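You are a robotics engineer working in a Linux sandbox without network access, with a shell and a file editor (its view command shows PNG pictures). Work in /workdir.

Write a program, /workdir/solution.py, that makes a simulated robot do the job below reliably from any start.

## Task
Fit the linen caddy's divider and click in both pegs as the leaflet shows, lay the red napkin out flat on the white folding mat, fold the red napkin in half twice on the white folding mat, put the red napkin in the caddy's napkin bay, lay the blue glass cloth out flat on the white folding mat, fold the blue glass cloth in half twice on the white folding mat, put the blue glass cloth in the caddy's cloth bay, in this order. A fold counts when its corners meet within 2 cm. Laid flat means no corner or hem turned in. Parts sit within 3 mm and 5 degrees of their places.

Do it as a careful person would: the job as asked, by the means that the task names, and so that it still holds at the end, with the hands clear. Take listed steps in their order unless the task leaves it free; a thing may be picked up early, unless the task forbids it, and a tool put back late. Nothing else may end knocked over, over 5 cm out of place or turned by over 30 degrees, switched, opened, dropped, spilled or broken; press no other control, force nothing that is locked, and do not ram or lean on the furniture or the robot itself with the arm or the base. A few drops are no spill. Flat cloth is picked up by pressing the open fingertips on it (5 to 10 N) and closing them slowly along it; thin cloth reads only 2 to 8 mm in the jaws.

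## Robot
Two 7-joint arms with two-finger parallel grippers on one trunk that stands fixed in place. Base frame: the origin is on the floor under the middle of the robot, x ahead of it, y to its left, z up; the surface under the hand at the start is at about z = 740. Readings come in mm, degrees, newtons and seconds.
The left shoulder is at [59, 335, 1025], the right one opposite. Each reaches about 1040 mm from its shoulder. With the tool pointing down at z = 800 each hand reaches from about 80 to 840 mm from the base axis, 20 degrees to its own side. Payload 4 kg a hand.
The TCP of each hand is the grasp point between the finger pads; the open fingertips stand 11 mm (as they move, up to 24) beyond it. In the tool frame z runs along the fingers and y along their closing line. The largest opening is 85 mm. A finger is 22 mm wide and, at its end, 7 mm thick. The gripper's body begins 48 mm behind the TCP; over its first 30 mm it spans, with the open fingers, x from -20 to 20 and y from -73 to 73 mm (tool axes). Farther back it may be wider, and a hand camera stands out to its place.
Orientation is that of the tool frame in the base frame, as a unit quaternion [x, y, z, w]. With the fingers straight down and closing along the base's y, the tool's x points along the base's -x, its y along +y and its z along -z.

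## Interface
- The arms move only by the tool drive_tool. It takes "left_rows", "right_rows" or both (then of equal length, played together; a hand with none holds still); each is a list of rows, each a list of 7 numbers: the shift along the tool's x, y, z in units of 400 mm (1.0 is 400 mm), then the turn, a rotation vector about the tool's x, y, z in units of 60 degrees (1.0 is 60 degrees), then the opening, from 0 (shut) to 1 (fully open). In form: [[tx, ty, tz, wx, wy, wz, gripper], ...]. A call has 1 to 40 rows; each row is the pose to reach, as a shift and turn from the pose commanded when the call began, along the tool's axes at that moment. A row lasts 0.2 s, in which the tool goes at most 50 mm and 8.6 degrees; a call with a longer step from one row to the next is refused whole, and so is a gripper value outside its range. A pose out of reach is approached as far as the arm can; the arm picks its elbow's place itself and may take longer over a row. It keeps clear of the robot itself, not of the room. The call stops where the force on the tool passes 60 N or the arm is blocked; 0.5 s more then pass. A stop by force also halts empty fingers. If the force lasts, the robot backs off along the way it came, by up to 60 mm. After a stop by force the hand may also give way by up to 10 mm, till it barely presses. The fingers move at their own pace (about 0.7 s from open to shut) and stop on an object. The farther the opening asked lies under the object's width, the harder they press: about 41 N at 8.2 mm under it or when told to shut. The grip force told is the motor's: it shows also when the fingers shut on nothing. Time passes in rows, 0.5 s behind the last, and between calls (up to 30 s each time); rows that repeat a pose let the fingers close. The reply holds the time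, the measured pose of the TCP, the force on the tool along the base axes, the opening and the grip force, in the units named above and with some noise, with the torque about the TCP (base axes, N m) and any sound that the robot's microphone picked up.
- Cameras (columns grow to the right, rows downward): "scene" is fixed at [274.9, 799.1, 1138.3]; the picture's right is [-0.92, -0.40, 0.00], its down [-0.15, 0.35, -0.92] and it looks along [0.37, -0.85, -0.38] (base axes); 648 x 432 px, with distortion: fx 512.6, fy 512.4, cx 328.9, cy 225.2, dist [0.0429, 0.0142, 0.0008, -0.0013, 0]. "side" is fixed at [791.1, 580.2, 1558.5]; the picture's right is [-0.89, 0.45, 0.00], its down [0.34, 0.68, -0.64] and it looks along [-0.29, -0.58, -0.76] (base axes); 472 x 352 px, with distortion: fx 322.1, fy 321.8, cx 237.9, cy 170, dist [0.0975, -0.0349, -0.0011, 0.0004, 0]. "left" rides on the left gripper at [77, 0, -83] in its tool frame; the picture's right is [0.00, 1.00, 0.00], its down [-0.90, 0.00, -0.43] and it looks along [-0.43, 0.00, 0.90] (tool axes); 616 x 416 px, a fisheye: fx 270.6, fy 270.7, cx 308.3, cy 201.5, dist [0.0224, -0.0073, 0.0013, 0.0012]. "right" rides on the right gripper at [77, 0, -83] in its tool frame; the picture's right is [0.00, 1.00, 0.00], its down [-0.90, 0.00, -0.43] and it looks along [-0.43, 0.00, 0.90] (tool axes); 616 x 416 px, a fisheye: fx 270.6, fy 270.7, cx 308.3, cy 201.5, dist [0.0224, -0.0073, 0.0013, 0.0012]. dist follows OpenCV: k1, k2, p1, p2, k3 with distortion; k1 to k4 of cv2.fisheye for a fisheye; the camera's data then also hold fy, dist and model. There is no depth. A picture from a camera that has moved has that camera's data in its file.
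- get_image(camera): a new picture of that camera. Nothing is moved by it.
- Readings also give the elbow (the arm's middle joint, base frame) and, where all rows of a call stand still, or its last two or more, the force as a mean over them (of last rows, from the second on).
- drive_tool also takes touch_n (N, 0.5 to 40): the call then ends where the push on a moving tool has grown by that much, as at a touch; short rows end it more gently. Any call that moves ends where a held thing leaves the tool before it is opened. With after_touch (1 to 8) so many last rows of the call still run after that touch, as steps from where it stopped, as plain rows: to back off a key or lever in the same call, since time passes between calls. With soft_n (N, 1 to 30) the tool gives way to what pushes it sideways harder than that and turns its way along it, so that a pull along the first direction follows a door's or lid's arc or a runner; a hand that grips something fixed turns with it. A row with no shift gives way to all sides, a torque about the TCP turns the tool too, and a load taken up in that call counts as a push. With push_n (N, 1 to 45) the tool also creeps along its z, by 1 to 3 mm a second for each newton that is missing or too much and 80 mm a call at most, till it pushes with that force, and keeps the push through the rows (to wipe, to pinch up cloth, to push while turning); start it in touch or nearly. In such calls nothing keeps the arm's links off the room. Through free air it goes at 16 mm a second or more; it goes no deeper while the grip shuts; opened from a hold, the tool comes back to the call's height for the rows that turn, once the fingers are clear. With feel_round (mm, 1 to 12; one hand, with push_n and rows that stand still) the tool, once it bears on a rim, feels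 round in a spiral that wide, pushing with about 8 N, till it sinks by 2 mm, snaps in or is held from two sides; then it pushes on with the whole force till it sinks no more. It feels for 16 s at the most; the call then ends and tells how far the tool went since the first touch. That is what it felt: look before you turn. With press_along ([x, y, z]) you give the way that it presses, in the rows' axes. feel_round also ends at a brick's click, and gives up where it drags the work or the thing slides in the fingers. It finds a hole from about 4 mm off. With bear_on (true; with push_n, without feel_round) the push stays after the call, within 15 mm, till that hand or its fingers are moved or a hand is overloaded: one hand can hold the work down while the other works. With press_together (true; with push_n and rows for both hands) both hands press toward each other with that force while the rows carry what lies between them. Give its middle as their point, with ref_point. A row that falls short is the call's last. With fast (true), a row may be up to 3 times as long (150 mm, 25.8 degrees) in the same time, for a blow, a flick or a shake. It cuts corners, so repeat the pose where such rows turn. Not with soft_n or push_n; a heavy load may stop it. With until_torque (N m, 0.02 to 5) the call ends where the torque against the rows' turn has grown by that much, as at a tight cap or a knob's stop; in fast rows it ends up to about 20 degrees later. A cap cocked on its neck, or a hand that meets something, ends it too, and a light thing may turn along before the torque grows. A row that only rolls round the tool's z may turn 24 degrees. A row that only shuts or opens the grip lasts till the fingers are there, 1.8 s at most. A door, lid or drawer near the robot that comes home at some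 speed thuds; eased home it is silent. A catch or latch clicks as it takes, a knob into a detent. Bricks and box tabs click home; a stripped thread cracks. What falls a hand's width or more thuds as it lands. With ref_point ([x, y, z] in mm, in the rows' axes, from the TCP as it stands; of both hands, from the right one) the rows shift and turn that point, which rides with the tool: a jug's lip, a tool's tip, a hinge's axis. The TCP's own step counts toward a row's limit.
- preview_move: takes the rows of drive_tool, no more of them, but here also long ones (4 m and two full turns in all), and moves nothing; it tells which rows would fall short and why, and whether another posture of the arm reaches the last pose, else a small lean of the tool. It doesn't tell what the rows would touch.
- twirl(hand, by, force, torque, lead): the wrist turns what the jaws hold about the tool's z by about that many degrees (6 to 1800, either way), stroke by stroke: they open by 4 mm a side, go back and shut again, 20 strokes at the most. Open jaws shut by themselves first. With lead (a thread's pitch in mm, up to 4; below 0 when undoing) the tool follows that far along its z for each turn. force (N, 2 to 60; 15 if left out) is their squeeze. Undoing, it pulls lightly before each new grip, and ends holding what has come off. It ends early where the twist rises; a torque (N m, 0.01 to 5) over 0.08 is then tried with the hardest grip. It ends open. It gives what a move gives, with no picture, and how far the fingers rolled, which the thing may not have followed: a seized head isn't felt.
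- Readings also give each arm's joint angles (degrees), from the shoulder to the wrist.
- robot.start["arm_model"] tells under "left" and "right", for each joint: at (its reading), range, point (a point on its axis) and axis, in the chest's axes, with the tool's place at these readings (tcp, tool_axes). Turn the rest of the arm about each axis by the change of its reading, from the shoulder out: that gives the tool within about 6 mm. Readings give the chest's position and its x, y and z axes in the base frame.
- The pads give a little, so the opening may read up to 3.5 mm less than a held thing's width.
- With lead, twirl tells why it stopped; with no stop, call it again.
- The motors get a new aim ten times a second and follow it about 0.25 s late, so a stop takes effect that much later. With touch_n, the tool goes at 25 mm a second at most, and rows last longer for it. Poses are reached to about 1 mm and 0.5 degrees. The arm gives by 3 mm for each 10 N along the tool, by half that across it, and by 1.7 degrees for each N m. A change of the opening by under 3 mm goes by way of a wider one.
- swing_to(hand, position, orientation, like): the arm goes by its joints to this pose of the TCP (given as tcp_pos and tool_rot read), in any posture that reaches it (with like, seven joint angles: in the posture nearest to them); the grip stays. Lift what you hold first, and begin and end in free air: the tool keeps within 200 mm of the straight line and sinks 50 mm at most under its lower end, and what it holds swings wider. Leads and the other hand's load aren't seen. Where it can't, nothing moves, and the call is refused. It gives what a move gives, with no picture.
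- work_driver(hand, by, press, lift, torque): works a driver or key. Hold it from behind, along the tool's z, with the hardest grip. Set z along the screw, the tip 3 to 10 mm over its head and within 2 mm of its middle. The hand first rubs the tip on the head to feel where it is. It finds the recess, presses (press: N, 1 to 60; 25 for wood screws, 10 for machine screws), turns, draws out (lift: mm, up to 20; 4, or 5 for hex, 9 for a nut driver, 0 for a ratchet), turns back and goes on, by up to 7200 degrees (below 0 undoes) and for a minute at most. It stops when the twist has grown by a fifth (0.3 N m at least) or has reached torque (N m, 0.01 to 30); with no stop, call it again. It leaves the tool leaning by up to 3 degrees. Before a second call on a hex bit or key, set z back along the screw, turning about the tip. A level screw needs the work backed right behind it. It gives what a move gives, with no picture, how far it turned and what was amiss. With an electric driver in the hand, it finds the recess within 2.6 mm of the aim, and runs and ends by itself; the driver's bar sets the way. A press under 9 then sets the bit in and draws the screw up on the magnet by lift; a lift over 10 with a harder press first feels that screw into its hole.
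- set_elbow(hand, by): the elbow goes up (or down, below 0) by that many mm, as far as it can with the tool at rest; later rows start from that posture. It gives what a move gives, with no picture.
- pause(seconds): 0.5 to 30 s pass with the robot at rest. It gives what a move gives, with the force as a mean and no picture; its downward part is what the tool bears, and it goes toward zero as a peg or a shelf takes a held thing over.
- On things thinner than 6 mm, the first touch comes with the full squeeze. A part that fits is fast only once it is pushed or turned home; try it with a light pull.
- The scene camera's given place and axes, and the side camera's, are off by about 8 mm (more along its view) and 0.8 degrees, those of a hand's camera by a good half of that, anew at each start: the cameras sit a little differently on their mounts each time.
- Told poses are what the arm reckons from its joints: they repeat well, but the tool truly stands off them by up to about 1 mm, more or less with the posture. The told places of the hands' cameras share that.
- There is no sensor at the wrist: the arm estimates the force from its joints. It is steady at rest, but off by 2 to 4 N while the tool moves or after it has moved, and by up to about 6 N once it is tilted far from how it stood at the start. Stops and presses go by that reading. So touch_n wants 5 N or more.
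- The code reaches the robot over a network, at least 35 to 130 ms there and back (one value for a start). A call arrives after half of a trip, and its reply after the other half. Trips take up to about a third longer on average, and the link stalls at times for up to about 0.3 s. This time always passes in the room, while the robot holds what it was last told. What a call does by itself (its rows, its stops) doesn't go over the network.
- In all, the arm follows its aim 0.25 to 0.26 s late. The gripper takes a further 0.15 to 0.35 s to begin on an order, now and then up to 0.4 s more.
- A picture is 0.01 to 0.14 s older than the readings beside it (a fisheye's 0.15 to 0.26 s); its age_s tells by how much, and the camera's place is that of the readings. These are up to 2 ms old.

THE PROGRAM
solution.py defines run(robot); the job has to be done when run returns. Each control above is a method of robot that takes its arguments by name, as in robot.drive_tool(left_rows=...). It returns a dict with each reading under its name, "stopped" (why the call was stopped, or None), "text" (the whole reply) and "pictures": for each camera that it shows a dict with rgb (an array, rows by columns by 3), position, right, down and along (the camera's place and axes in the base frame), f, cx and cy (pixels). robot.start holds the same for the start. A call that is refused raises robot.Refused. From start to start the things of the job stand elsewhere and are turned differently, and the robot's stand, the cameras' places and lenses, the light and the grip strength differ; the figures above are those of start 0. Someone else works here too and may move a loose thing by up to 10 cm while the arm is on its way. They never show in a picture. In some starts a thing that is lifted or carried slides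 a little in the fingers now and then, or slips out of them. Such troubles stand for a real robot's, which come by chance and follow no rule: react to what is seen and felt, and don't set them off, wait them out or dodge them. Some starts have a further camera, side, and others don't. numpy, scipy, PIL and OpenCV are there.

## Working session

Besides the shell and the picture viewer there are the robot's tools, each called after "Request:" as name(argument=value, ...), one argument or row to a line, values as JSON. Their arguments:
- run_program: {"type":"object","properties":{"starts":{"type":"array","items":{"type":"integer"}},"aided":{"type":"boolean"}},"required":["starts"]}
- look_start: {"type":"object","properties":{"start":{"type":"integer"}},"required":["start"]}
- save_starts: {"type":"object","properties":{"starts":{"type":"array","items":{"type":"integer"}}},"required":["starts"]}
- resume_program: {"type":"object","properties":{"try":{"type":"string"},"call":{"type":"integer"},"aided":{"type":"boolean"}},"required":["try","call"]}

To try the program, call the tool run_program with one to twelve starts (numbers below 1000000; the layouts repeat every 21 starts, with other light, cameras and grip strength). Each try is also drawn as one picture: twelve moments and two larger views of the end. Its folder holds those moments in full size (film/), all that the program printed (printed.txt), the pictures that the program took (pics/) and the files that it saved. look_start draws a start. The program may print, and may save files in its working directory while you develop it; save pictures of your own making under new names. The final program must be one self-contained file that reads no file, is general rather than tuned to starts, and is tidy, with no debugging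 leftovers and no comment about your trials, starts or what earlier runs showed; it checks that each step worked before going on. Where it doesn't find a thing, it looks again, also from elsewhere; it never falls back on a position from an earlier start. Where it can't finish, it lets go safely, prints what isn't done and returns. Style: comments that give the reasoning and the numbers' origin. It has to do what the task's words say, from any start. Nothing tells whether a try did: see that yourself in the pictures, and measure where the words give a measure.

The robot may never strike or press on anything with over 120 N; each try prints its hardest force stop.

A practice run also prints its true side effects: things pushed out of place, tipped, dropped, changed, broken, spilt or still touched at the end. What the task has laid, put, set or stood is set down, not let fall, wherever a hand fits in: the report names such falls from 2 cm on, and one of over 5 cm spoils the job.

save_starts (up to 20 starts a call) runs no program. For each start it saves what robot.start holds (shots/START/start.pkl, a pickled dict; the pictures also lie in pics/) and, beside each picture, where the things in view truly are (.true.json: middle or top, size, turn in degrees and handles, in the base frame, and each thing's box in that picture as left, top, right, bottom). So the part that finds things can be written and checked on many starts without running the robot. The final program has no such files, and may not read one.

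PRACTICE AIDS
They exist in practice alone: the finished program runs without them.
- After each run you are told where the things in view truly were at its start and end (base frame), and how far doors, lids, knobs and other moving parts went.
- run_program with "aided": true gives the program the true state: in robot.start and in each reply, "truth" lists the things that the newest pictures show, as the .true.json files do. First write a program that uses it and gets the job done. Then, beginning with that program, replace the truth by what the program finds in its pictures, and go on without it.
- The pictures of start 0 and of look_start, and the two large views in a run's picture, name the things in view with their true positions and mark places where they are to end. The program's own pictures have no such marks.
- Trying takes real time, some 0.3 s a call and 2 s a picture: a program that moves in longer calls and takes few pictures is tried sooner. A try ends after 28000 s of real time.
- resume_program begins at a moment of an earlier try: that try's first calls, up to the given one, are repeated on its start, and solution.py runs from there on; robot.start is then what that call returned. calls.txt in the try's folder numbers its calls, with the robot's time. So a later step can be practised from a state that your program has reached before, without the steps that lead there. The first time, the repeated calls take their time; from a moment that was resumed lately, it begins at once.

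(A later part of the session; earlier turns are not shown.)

```bash
cd /workdir; cat src/85_fold.py; cat dev/e41.py
```

```text
# ---------------------------------------------------------------- folding

HEM = 21.0  # so much of a pinched hem stands upright in the jaws


def hem_grip(bench, outline, corner, beside, along, width, drop):
    """A pinch on the edge between two corners, `along` mm from the first."""
    way = unit(beside - corner)
    inward = np.cross(UP, way) * np.sign(np.cross(UP, way) @ (outline.middle - corner))
    offsets = outline.rim - corner - along * way
    # The outer finger has to clear whatever sticks out most across its width.
    near = (length(np.cross(offsets, inward)) < 12) & (length(offsets) < 40)
    edge = corner + along * way + min(offsets[near] @ inward, default=0) * inward
    grips = [edge_grip(bench, edge, inward, width - spare, 10 - spare, drop) for spare in (0, 2, 4)]
    return next((grip for grip in grips if grip.sweep == grip.width), grips[0])


def folding_course(bench, grip, moved, goals, level):
    """Carry a pinch over to its mirror image, in which the edge `moved` lies on the edge `goals`.

    Both edges are pairs of corners, and it is the first ones that have to meet."""
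    old, new = unit(moved[1] - moved[0]), unit(goals[1] - goals[0])
    mirror = np.outer(new, old) + np.outer(np.cross(new, UP), np.cross(UP, old))
    start, way = at(anchor(grip), MAT_TOP), -mirror @ grip.inward
    end = at(goals[0] + mirror @ (grip.edge + (HEM + P['short']) * grip.inward - moved[0]), MAT_TOP + level)
    swing = wrap(bearing(way) - bearing(grip.inward))
    # The arc stays a tenth inside the half circle about the crease, so the lower half isn't lifted.
    arc = [Station([start + (end - start) * s + np.sin(np.pi * s) ** 0.8 * 0.45 * length(end - start) * UP],
                   turn(UP, s * swing) @ grip.inward, -3, 0.29) for s in np.arange(1, 8) / 8]
    return [pinch_station(bench, grip)] + arc + [Station([end, end + 24 * way], way, -3, 0.6, 14)]


def end_of(corners, way, first):
    """The two corners that lie farthest along a way; of these the one farthest along `first` leads."""
    return sorted(sorted(corners, key=lambda corner: corner @ way)[2:], key=lambda corner: -corner @ first)


def halved(outline, way):
    """The outline that a fold along this way should leave."""
    moved, goals = (end_of(outline.corners()[0], sign * way, np.cross(UP, way)) for sign in (-1, 1))
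    ring = goals + [(goals[k] + moved[k]) / 2 for k in (1, 0)]
    return Outline(np.concatenate([np.linspace(ring[k - 1], ring[k], 100, endpoint=False) for k in range(4)]), True)


def fold_options(bench, outline, way, opened=None):
    """The ways to share a fold between the hands, as (cost, grips, poses, courses, way).

    For the second fold, `opened` points from the first crease to the open side."""
    first, second = np.cross(UP, way) if opened is None else opened, opened is not None
    moved, goals = (end_of(outline.corners()[0], sign * way, first) for sign in (-1, 1))
    grips = [hem_grip(bench, outline, *moved[::order], *values) for order, values in zip((1, -1), P['second'] if second else [P['first']] * 2)]
    if second:
        # The hands are too wide to stand upright this close. Beside the crease, one layer brings the other along.
        grips[1] = grips[1]._replace(care=0.01)
    courses = [folding_course(bench, grip, moved[::order], goals[::order], P['level2'] if second else P['level1']) for grip, order in zip(grips, (1, -1))]
    options = []
    for hands in itertools.permutations(HANDS):
        taken, own = dict(zip(hands, grips)), dict(zip(hands, courses))
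        if (taken['left'].edge - taken['right'].edge)[1] > -60:
            cost, poses = plan(bench, own, facing_away(taken) if second else None)
            # A fold needs the whole sweep, to catch every layer and to keep the cloth in its place.
            options.append((cost + 30 * sum(grip.sweep < grip.width for grip in grips), taken, poses, own, way))
    return options


def packet_grips(bench, outline, first, second):
    """The pinches that would hold a packet's four corners together; these lie toward both `first` and `second`."""
    corners = outline.corners()[0]
    if P['stow'] == 'diag':  #DEV
        corner = outline.rim[np.argmax(outline.rim @ (first + second))]  #DEV
        return [edge_grip(bench, corner, unit(outline.middle - corner), P['stowW'], 10, P['stowdrop'])]  #DEV
    return [hem_grip(bench, outline, *end_of(corners, one, other), P['stowalong'], P['stowW'], P['stowdrop']) for one, other in ((first, second), (second, first))]


def second_folds(bench, outline, opened):
    """The options for a strip, each with the cost of taking up its packet afterwards."""
    options = []
    for way in (sign * np.cross(UP, opened) for sign in (1, -1)):
        later = min(plan(bench, {'left': [pinch_station(bench, grip)]})[0] for grip in packet_grips(bench, halved(outline, way), opened, way))
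        options += [(cost + later, *rest) for cost, *rest in fold_options(bench, outline, way, opened)]
    return options


def first_folds(bench, outline):
    """The options for a flat cloth, each with a share of the cost of what follows it."""
    options = []
    for way in (*bench.mat_axes.T[:2], *-bench.mat_axes.T[:2]):
        later = min(option[0] for option in second_folds(bench, halved(outline, way), way))
        options += [(cost + later, *rest) for cost, *rest in fold_options(bench, outline, way)]
    return options


def fold(bench, options):
    """Carry out the cheapest option of fold_options(). Returns its way."""
    bot = bench.bot
    print('  fold options', [(np.round(o[0]).item(), ''.join(h[0] for h in o[1]), round(bearing(o[4]))) for o in sorted(options, key=lambda o: o[0])[:4]])  #DEV
    _, grips, poses, courses, way = first_in_reach(bench, options)
    mark(bench, 'fold', list(grips.values()), [g.sweep for g in grips.values()])  #DEV
    layers(bench, grips, way)  #DEV
    pinch(bench, grips, poses)
    jaw_pictures(bench, list(grips)[:1], 'fold')  #DEV
    bot.go({h: poses[h][1:] for h in grips}, step=25, rest=1)
    print('  over pitch %s lean %s' % ([round(np.degrees(np.arcsin(-bot.axes(h)[:, 2] @ courses[h][-1].way))) for h in grips], [round(lean_of(bot.axes(h))) for h in grips]), in_jaws(bench, grips))  #DEV
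    lay_hem(bench, {h: course[-1].way for h, course in courses.items()})
    return way


def stow(bench, colour, outline, first, second):
    """Take the packet by its four corners, which keeps them together, and draw it over a wall into its bay."""
    bot, caddy, options = bench.bot, bench.caddy, []
    for grip, quarter in itertools.product(packet_grips(bench, outline, first, second), range(4)):
        offset = at(grip.edge + HEM * grip.inward - outline.middle, 0)
        outward = unit(offset)
        hang = length(outline.rim - anchor(grip)).max() + 10
        closing = heading(bearing(caddy.x) + 90 * quarter + 45 * (P['stow'] == 'diag'))
        swing = wrap(bearing(closing) - bearing(grip.inward))
        way = turn(UP, swing) @ outward
        # The packet goes toward the wall behind it, which leaves the fingers room to turn the hems down.
        end = caddy.bay(colour) + turn(UP, swing) @ offset + 10 * closing
        course = [Station([end - back * way + rise * UP], closing, 0, 0.2) for back, rise in (
            (hang - 5, hang + 65), (hang - 10, hang + 10), (hang - 60, hang - 40), (70, 75), (25, 30))]
        course.append(Station([end + P['level2'] * UP, end + P['level2'] * UP - 15 * closing], closing, 8, 0.5, 14))
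        lift = [pinch_station(bench, grip)] + [Station([at(anchor(grip) - back * outward, MAT_TOP + rise)], grip.inward, 0, 0.2)
                                               for back, rise in ((20, 80), (90, hang + 75))]
        lift.append(Station([(lift[-1].tips[0] + course[0].tips[0]) / 2], turn(UP, swing / 2) @ grip.inward, 0, 0.1))
        cost, poses = plan(bench, {'left': lift + course})
        # Behind the bay there should be plain walls, not the divider or a peg.
        cost += 15 * max(0, -way @ caddy.y) + 15 * max(0, way @ unit(caddy.bay(colour) - caddy.middle)) + 0.03 * abs(swing)
        options.append((cost + 30 * (grip.sweep < grip.width), {'left': grip}, poses, -closing))
    print('  stow options', [(np.round(o[0]).item(), round(bearing(o[1]['left'].inward)), round(bearing(o[3]))) for o in sorted(options, key=lambda o: o[0])[:4]])  #DEV
    _, grips, poses, way = first_in_reach(bench, options)
    mark(bench, 'stow', list(grips.values()), [g.sweep for g in grips.values()])  #DEV
    pinch(bench, grips, poses)
    jaw_pictures(bench, ['left'], 'stow')  #DEV
    bot.go({'left': poses['left'][1:5]}, step=25, rest=2)
    print('  above', in_jaws(bench, grips), bot.opening('left'))  #DEV
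    bot.go({'left': poses['left'][5:]}, step=18, rest=1)
    print('  down', in_jaws(bench, grips))  #DEV
    lay_hem(bench, {'left': way})


def do_cloth(bench, colour, outline=None):
    bench.colour = colour  #DEV
    outline = outline or lay_flat(bench, colour, bench.on_mat(0, -350))
    checkpoint(bench, 'flat')  #DEV
    first = fold(bench, first_folds(bench, outline))
    outline = see_cloth(bench, colour, bench.mat)
    report(bench, 'ONCE', outline)  #DEV
    if P['fsmooth']:
        corners = outline.corners()[0]
        ends = end_of(corners, first, np.cross(UP, first))
        ways = [unit(unit(a - b) + first) for a, b in (ends, ends[::-1])]
        smooth(bench, [(corner - 62 * way, way) for corner, way in zip(ends, ways)], 3)
        outline = see_cloth(bench, colour, bench.mat)
        report(bench, 'ONCE', outline)  #DEV
    for k, corner in enumerate(end_of(outline.corners()[0], first, np.cross(UP, first))): close_up(bench, corner, 'once%d' % k)  #DEV
    second = fold(bench, second_folds(bench, outline, first))
    outline = see_cloth(bench, colour, outline.middle)
    report(bench, 'TWICE', outline)  #DEV
    if P['fsmooth']:
        way = unit(first + second)
        smooth(bench, [(end_of(outline.corners()[0], second, first)[0] - 62 * way, way)], 5)
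        outline = see_cloth(bench, colour, outline.middle)
        report(bench, 'TWICE', outline)  #DEV
    close_up(bench, end_of(outline.corners()[0], second, first)[0], 'twice')  #DEV
    stow(bench, colour, outline, first, second)
    outline = see_cloth(bench, colour, bench.caddy.bay(colour))
    report(bench, 'STOWED', outline)  #DEV
ROUNDS = 14
def setup(robot):
    bench=Bench(robot); bench.survey()
    allt={x['name']:x for x in list(robot.start['truth'])+list(bench.bot.state['truth'])}
    t=allt.get('parts holder') or allt['caddy divider']; c=np.array(t['centre']); a=heading(t['yaw'])
    if t['name']!='parts holder': c=c-[17,0,0]
    bench.holder=[(c-75*a,c+75*a,35,HOLDER_TOP),(c+[17,0,0]-94*a,c+[17,0,0]+94*a,12,804)]
    MASKS.extend(np.array(x['centre']) for n,x in allt.items() if 'peg' in n)
    return bench
def run(robot):
    bench=setup(robot)
    n=START(); k=n//21
    al=(18,28)[k//2%2]
    P.update(first=(al,40,2.2),second=[(al,41,3.6),(22,42,3.6)],fsmooth=bool(k//4%3==1))
    P.update((dict(stow='hem',stowW=42),dict(stow='hem',stowW=62,stowalong=28),dict(stow='diag',stowW=56))[k%3])
    colour='blue' if k%2 else 'red'
    if colour=='blue': P['drag_x']=90
    print(colour,{k:P[k] for k in ('first','fsmooth','stow','stowW')})
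    try: do_cloth(bench,colour)
    except Setback as e: print('SETBACK',e)
    checkpoint(bench,'end')
```

```bash
cd /workdir; cat src/75_hands.py
```

```text
# ---------------------------------------------------------------- handling cloth

# A point of a hand's course. `tips` are places for the fingertips' lowest point, all with the same
# tool axes. The fingers close along `way`. `pitch` puts the wrist ahead along the way and `roll` to
# the left of it; each degree that reach takes from the pitch costs `firm`.
Station = collections.namedtuple('Station', 'tips way pitch firm opening roll care', defaults=(0, 0, 0))
# A pinch: the outer finger lands `outside` an edge and the inner one `width` mm farther `inward`.
# Of that width the outer finger covers `sweep`. It is lower by `drop`, which lets it scrape the mat.
# A leaning fingertip scrapes with one corner only, so each square degree of lean costs `care`.
Grip = collections.namedtuple('Grip', 'edge inward width outside sweep drop care')

WIPE = 38.0
LEANS = np.arange(-44, 45, 4.0)


def edge_grip(bench, edge, inward, width, outside=6, drop=2.2):
    """A pinch on the cloth's edge. The wider it is, the better it holds and the more it kinks the cloth.

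    The inner finger holds the cloth still and the outer one sweeps, but only as far as the mat's
    edge if it lands beside the mat: it would catch on that step."""
    steps = np.arange(0, width + 1, 2.0)
    ends = edge + (steps[:, None, None] - outside) * inward + np.outer([-11, 11], np.cross(UP, inward))
    inside = (MAT_HALF - np.abs((ends - bench.mat) @ bench.mat_axes)[..., :2]).min(2).max(1)
    catches = inside[0] < 2 and inside.max() > -2
    return Grip(edge, inward, width, outside, steps[np.argmax(inside > -4)] if catches else width, drop,
                np.interp(width, (44, 52), (0.15, 0.03)))


def anchor(grip):
    """Where the fingers meet."""
    return grip.edge + (grip.sweep - grip.outside) * grip.inward


def pinch_station(bench, grip):
    outer, inner = (grip.edge + (along - grip.outside) * grip.inward for along in (0, grip.width))
    drop = grip.drop + bench.floor(inner) - bench.floor(outer)
    return Station([at((outer + inner) / 2, bench.floor(outer))], grip.inward, -np.degrees(drop / grip.width), 4, grip.width, 0, grip.care)


def release_station(tips, way, pitch=15, wipe=WIPE):
    """Pinched cloth stands upright in the jaws; pitched ahead, it falls forward when they open."""
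    return Station([tips, tips + wipe * way], way, pitch, 0.6, 16)


def hand_options(bench, hand, course, facing, liked):
    """For each lean about the closing line that the hand may grip with: its cost and the poses along a course.

    `liked` is the lean of a grip that is already made."""
    arm, every = bench.bot.arm[hand], np.arange(len(LEANS))
    gripping = LEANS if liked is None else np.full(len(LEANS), liked)
    total, chosen, wound = (0.4 * np.abs(gripping) + course[0].care * gripping ** 2) * (liked is None), [], None
    for tips, way, pitch, firm, opening, roll, _ in course:
        # Only in free air may the hand roll otherwise than wished.
        changes, rolls = grid(np.arange(-60, 61, 5) if firm < 1 else [0],
                              roll + np.arange(-45, 46, 15) if firm < 0.3 else [roll]).T
        axes = turn(np.cross(UP, way), pitch + changes) @ tool(bearing(way) + 90 * facing, LEANS[:, None] - facing * rolls)
        offsets = -TIP * axes[..., 2] + (np.abs(axes[..., 2, :2]) @ [11, opening / 2 + 4])[..., None] * UP
        cost = firm * np.abs(changes) + 0.12 * np.abs(rolls - roll)
        for point in tips:
            cost = cost + np.interp(arm.slack(point + offsets, axes), (-300, 6, 60), (900, 1, 0))
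            if point[2] < CADDY_FLOOR + 70:
                cost = cost + 8 * np.maximum(4 - clearance(point + offsets, axes, opening, bench.obstacles()), 0)
        # A change of lean twists the cloth in the jaws, and the last joint can't pass from one of its ends to the other.
        twist = np.abs(LEANS - gripping[:, None])[..., None]
        cost = cost + (1e3 * twist if firm >= 1 else firm * (0.2 * twist + 0.012 * twist ** 2))
        last_joint = arm.wrist(tips[0] + offsets, axes)[3]
        cost = cost + np.interp(np.abs(last_joint), (110, 135, 160), (0, 2, 15))
        if wound is not None:
            cost = cost + np.maximum(np.abs(last_joint - wound[:, None, None]) - 100, 0)
        if not chosen and liked is not None:
            cost = cost + 1e3 * (every[:, None] != every)[..., None]
        best = np.unravel_index(cost.reshape(len(LEANS), -1).argmin(1), last_joint.shape)
        total, wound = total + cost[(every, *best)], last_joint[best]
        chosen.append([(tips[0] + offset, rot, None) for offset, rot in zip(offsets[best], axes[best])])
    return list(zip(total, zip(*chosen)))


def plan(bench, courses, facings=None, leans=None):
    """The cheapest poses along one or two hands' courses that keep the arms apart, and their cost.

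    A facing is 1 for the camera left of the way and -1 for right."""
    options = [sorted((option for facing in ((1, -1) if facings is None else facings[hand])
                       for option in hand_options(bench, hand, course, facing, leans[hand] if leans else None)),
                      key=lambda option: option[0])[:20] for hand, course in courses.items()]
    for choice in sorted(itertools.product(*options), key=lambda choice: sum(cost for cost, _ in choice)):
        poses = {hand: list(option[1]) for hand, option in zip(courses, choice)}
        if len(poses) == 1 or all(bench.bot.gap(*pair) > 28 for pair in zip(poses['left'], poses['right'])):
            return sum(cost for cost, _ in choice), poses
    return np.inf, None


def lean_of(axes):
    return np.degrees(np.arcsin(axes[2, 0]))


def facing_of(axes, way):
    return 1 if np.cross(way, axes[:, 0])[2] > 0 else -1


def facing_away(grips):
    """Facings that keep two hands' cameras on their outer sides."""
    middle = np.mean([anchor(grip) for grip in grips.values()], 0)
    return {h: (1 if np.cross(grip.inward, anchor(grip) - middle)[2] > 0 else -1,) for h, grip in grips.items()}


def hover(bench, grips, poses):
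    """Go above the first poses of the courses, and tell whether the robot finds all of them in reach."""
    bot = bench.bot
    for hand in set(HANDS) - set(grips):
        bench.alone(HANDS[hand == 'left'])
    # Hands that work side by side turn into their poses farther apart.
    middle = np.mean([poses[h][0][0] for h in grips], 0)
    aside = {h: unit(poses[h][0][0] - middle) * max(110 - length(poses[h][0][0] - middle), 0) for h in grips}
    bot.travel({h: (poses[h][0][0] + aside[h] + 60 * UP, poses[h][0][1], grip.width) for h, grip in grips.items()})
    bot.go({h: [(poses[h][0][0] + 35 * UP, None, None)] for h in grips}, step=30, rest=1)
    bot.raise_elbows(grips)
    joints(bench, 'hover')  #DEV
    return bot.reaches(poses)


def first_in_reach(bench, options):
    """Hover for the cheapest of (cost, grips, poses, ...) that the robot can carry out, and return it."""
    for option in sorted(options, key=lambda option: option[0])[:4]:
        if option[0] < 150 and hover(bench, *option[1:3]):
            return option
    raise Setback('the arms would not reach')


def pinch(bench, grips, poses, tries=3):
    """Press the open fingertips down and close them slowly, then lift a little to see that they hold."""
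    bot = bench.bot
    for attempt in range(tries):
        # A miss has pushed the edge in, so the next try is wider on that side.
        widths = {h: min(grip.width + P['wider'] * attempt, bot.FULL) for h, grip in grips.items()}
        sweeps = {h: (2 * grip.sweep / grip.width - 1) * grip.inward for h, grip in grips.items()}
        bot.go({h: [(poses[h][0][0] + 0.4 * (widths[h] - grip.width) * sweeps[h] + rise * UP, poses[h][0][1], widths[h])
                    for rise in (22, 22, 22, 4)[0 if attempt else 2:]] for h, grip in grips.items()}, step=30, rest=1)
        first = dict(widths)  #DEV
        for _ in range(3):
            # A row that only shuts would last till the fingers are there, hence the 0.3 mm to and fro.
            widths = {h: bot.opening(h) for h in grips}
            shares = np.r_[0, 0, np.linspace(0, 1, 3 + int(max(widths.values()) / 5)), 1]
            if not bot.drive({h: [(bot.place(h) + 0.42 * widths[h] * share * sweeps[h] + 0.3 * (k % 2) * grip.inward,
                                   bot.axes(h), widths[h] * (1 - share)) for k, share in enumerate(shares)]
                              for h, grip in grips.items()}, push_n=P['press'])['stopped']:
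                break
        # The first 4 mm only take the push off, which lets the jaws finish closing.
        bot.drive({h: [(bot.place(h) + rise * UP + (rise - 4) / 2 * sweeps[h], bot.axes(h), 0) for rise in (4, 5, 12, 19, 19)] for h in grips})
        print('  pinched', [(h[0], 'W%d' % first[h], 'lean%d' % lean_of(bot.axes(h)), bot.opening(h)) for h in grips], in_jaws(bench, grips))  #DEV
        grips = {h: grip for h, grip in grips.items() if not bot.holding(h, 1.15)}
        if not grips:
            return
    raise Setback('the fingers missed the cloth')


def room_ahead(bench, place, axes, opening, way, wanted):
    """How much of a wanted way a hand can go before it comes within 3 mm of the caddy or the holder."""
    steps = np.arange(0, wanted + 1, 2.0)
    blocked = clearance(place + steps[:, None] * way, axes, opening, bench.obstacles()) < 3
    return steps[max(blocked.argmax() - 1, 0)] if blocked.any() else wanted


def release(bench, ways, wipe=WIPE):
    """Open while moving on, so that the rear finger stays behind the cloth and then strokes it down."""
    bot = bench.bot
    starts = {h: bot.place(h) for h in ways}
    room = {h: room_ahead(bench, starts[h], bot.axes(h), 16, way, wipe) for h, way in ways.items()}
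    bot.drive({h: [(starts[h] + min(ahead, room[h]) * way, bot.axes(h), 16) for ahead in (0, 1, 3, 5, 6, 6)] for h, way in ways.items()})
    bot.go({h: [(starts[h] + room[h] * way + rise * UP, None, None) for rise in (0, 30)] for h, way in ways.items()}, step=12)


def lay_hem(bench, ways):
    """Let go of a hem that stands in the jaws, and turn it down.

    The rear finger follows the hem's own arc: a level stroke would drag the cloth along."""
    bot = bench.bot
    starts = {h: bot.place(h) for h in ways}
    room = {h: room_ahead(bench, starts[h] - 3 * UP, bot.axes(h), 14, way, 24) for h, way in ways.items()}
    arc = (0, 0), (1, 0), (3, 0), (5, 0), (5, 0), (5, 7), (5, 14), (12, 13), (18, 9), (22, 3), (24, -2), (24, -3), (24, -3), (24, 8), (24, 35)
    print('  room', room)  #DEV
    bot.drive({h: [(starts[h] + min(ahead, room[h]) * way + rise * UP, bot.axes(h), 14) for ahead, rise in arc] for h, way in ways.items()})


def smoothing_station(bench, pin, outward, pitch):
    return Station([at(pin + along * outward, bench.floor(pin) + 1.5) for along in (4, 35)], outward, -pitch, 4, 70, 0, 0.03)


def smooth(bench, pins, pitch=1.2):
    """Hold the cloth down with one finger and sweep the other one outward over it, by opening the jaws.

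    That turns down what stands up, opens what is turned in on top and draws out ridges, all without
    shifting the cloth. `pins` lists (where the holding finger goes, the way outward); two hands
    work at a time where they can."""
    bot, pins = bench.bot, list(pins)

    def pose(hand, opening, rise):
        station, axes = stations[hand], poses[hand][0][1]
        across = axes[:, 1] * np.sign(axes[:, 1] @ station.way)
        return (station.tips[0] + (opening / 2 - 4) * across - finger_reach(opening) * axes[:, 2]
                + (11 * abs(axes[2, 0]) + rise) * UP, axes)

    while pins:
        options = []
        for shares in [{h: 0} for h in HANDS] + [dict(zip(HANDS, pair)) for k in range(1, len(pins)) for pair in ((0, k), (k, 0))]:
            if len(shares) == 1 or (pins[shares['left']][0] - pins[shares['right']][0])[1] > 120:
                stations = {h: smoothing_station(bench, *pins[k], pitch) for h, k in shares.items()}
                cost, poses = plan(bench, {h: [station] for h, station in stations.items()})
                options.append((cost - 12 * len(shares), shares, stations, poses))
        cost, shares, stations, poses = min(options, key=lambda option: option[0])
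        pins = [pin for k, pin in enumerate(pins) if k not in shares.values()]
        if cost > 60:
            print('  smooth skipped', round(cost))  #DEV
            continue
        bot.travel({h: (*pose(h, 8, 30), 8) if h in shares else bot.parked(h) for h in HANDS}, level=830)
        bot.go({h: [(*pose(h, 8, 4), 8)] for h in shares}, step=25, rest=1)
        # The fingers begin a row later than the arm, so they are told a row earlier.
        openings = np.r_[8, 8, 8, np.linspace(8, 70, 13), 70, 70]
        bot.drive({h: [(*pose(h, before, 4 - 0.3 * (k % 2)), opening) for k, (before, opening) in enumerate(zip(openings, openings[1:]))]
                   for h in shares}, push_n=P['ironF'])
        print('  smoothed', round(cost), [(h[0], 'lean%d' % lean_of(bot.axes(h)), 'z%.1f' % (bot.place(h) - pose(h, 70, 0)[0])[2], bot.opening(h), bot.force(h).round().tolist()) for h in shares], bot.state['stopped'] or '')  #DEV
        bot.go({h: [(bot.place(h) + 30 * UP, None, None)] for h in shares}, step=25)


def drag(bench, hand):
    """Let the cloth hang from one hand and lay it out toward the right, so that a corner trails on the mat."""
    bot = bench.bot
    start, end = bench.on_mat(10, 135), bench.on_mat(P['drag_x'], -215)
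    way = unit(end - start)
    # The longest hang is the diagonal, 420 mm.
    course = [Station([start + (end - start) * share + rise * UP], way, 10, 0.1)
              for share, rise in ((0, 420), (0.05, 330), (0.45, 150), (0.86, 45))]
    poses = plan(bench, {hand: course + [release_station(end + 6 * UP, way, 25)]}, leans={hand: 0})[1][hand]
    bot.travel({hand: poses[0]}, rest=2, level=1020)
    bot.raise_elbows([hand])
    bot.go({hand: poses[1:]}, step=35)
    head = bot.tips(hand)
    release(bench, {hand: way})
    return head, way


def put_down(bench):
    """After a setback: lay down whatever cloth is still held, and lift the hands clear."""
    bot = bench.bot
    high = [h for h in HANDS if bot.holding(h) and bot.tips(h)[2] > CADDY_RIM + 30]
    try:
        if len(high) == 2:
            # The plain way for two hands: ahead and down as far as they get, without turning.
            shift = bench.on_mat(110, -20, MAT_TOP + 25) - (bot.tips('left') + bot.tips('right')) / 2
            bot.drive({h: bot.between(bot.pose(h), (bot.place(h) + shift, bot.axes(h), 0), 16) for h in HANDS})
            high = [h for h in HANDS if bot.tips(h)[2] > CADDY_RIM + 30][-1:]
        free = [h for h in HANDS if h not in high]
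        bot.go({h: [(None, None, max(bot.asked[h], 25))] for h in free}, rest=3)
        bot.travel({h: bot.parked(h) for h in free})
        for hand in high:
            drag(bench, hand)
    except Setback as trouble:
        print('  put_down:', trouble)  #DEV
        for hand in HANDS:
            if bot.holding(hand):
                place, axes, _ = bot.pose(hand)
                level = CADDY_RIM + 60 if clearance(at(place, MAT_TOP + 45), axes, 30, bench.obstacles()) < 5 else MAT_TOP + 45
                bot.drive({hand: bot.between(bot.pose(hand), (at(place, level), axes, 0), 14)})
            bot.drive({hand: [(bot.place(hand) + rise * UP, bot.axes(hand), 40) for rise in (0, 0, 0, 30, 60)]})
```

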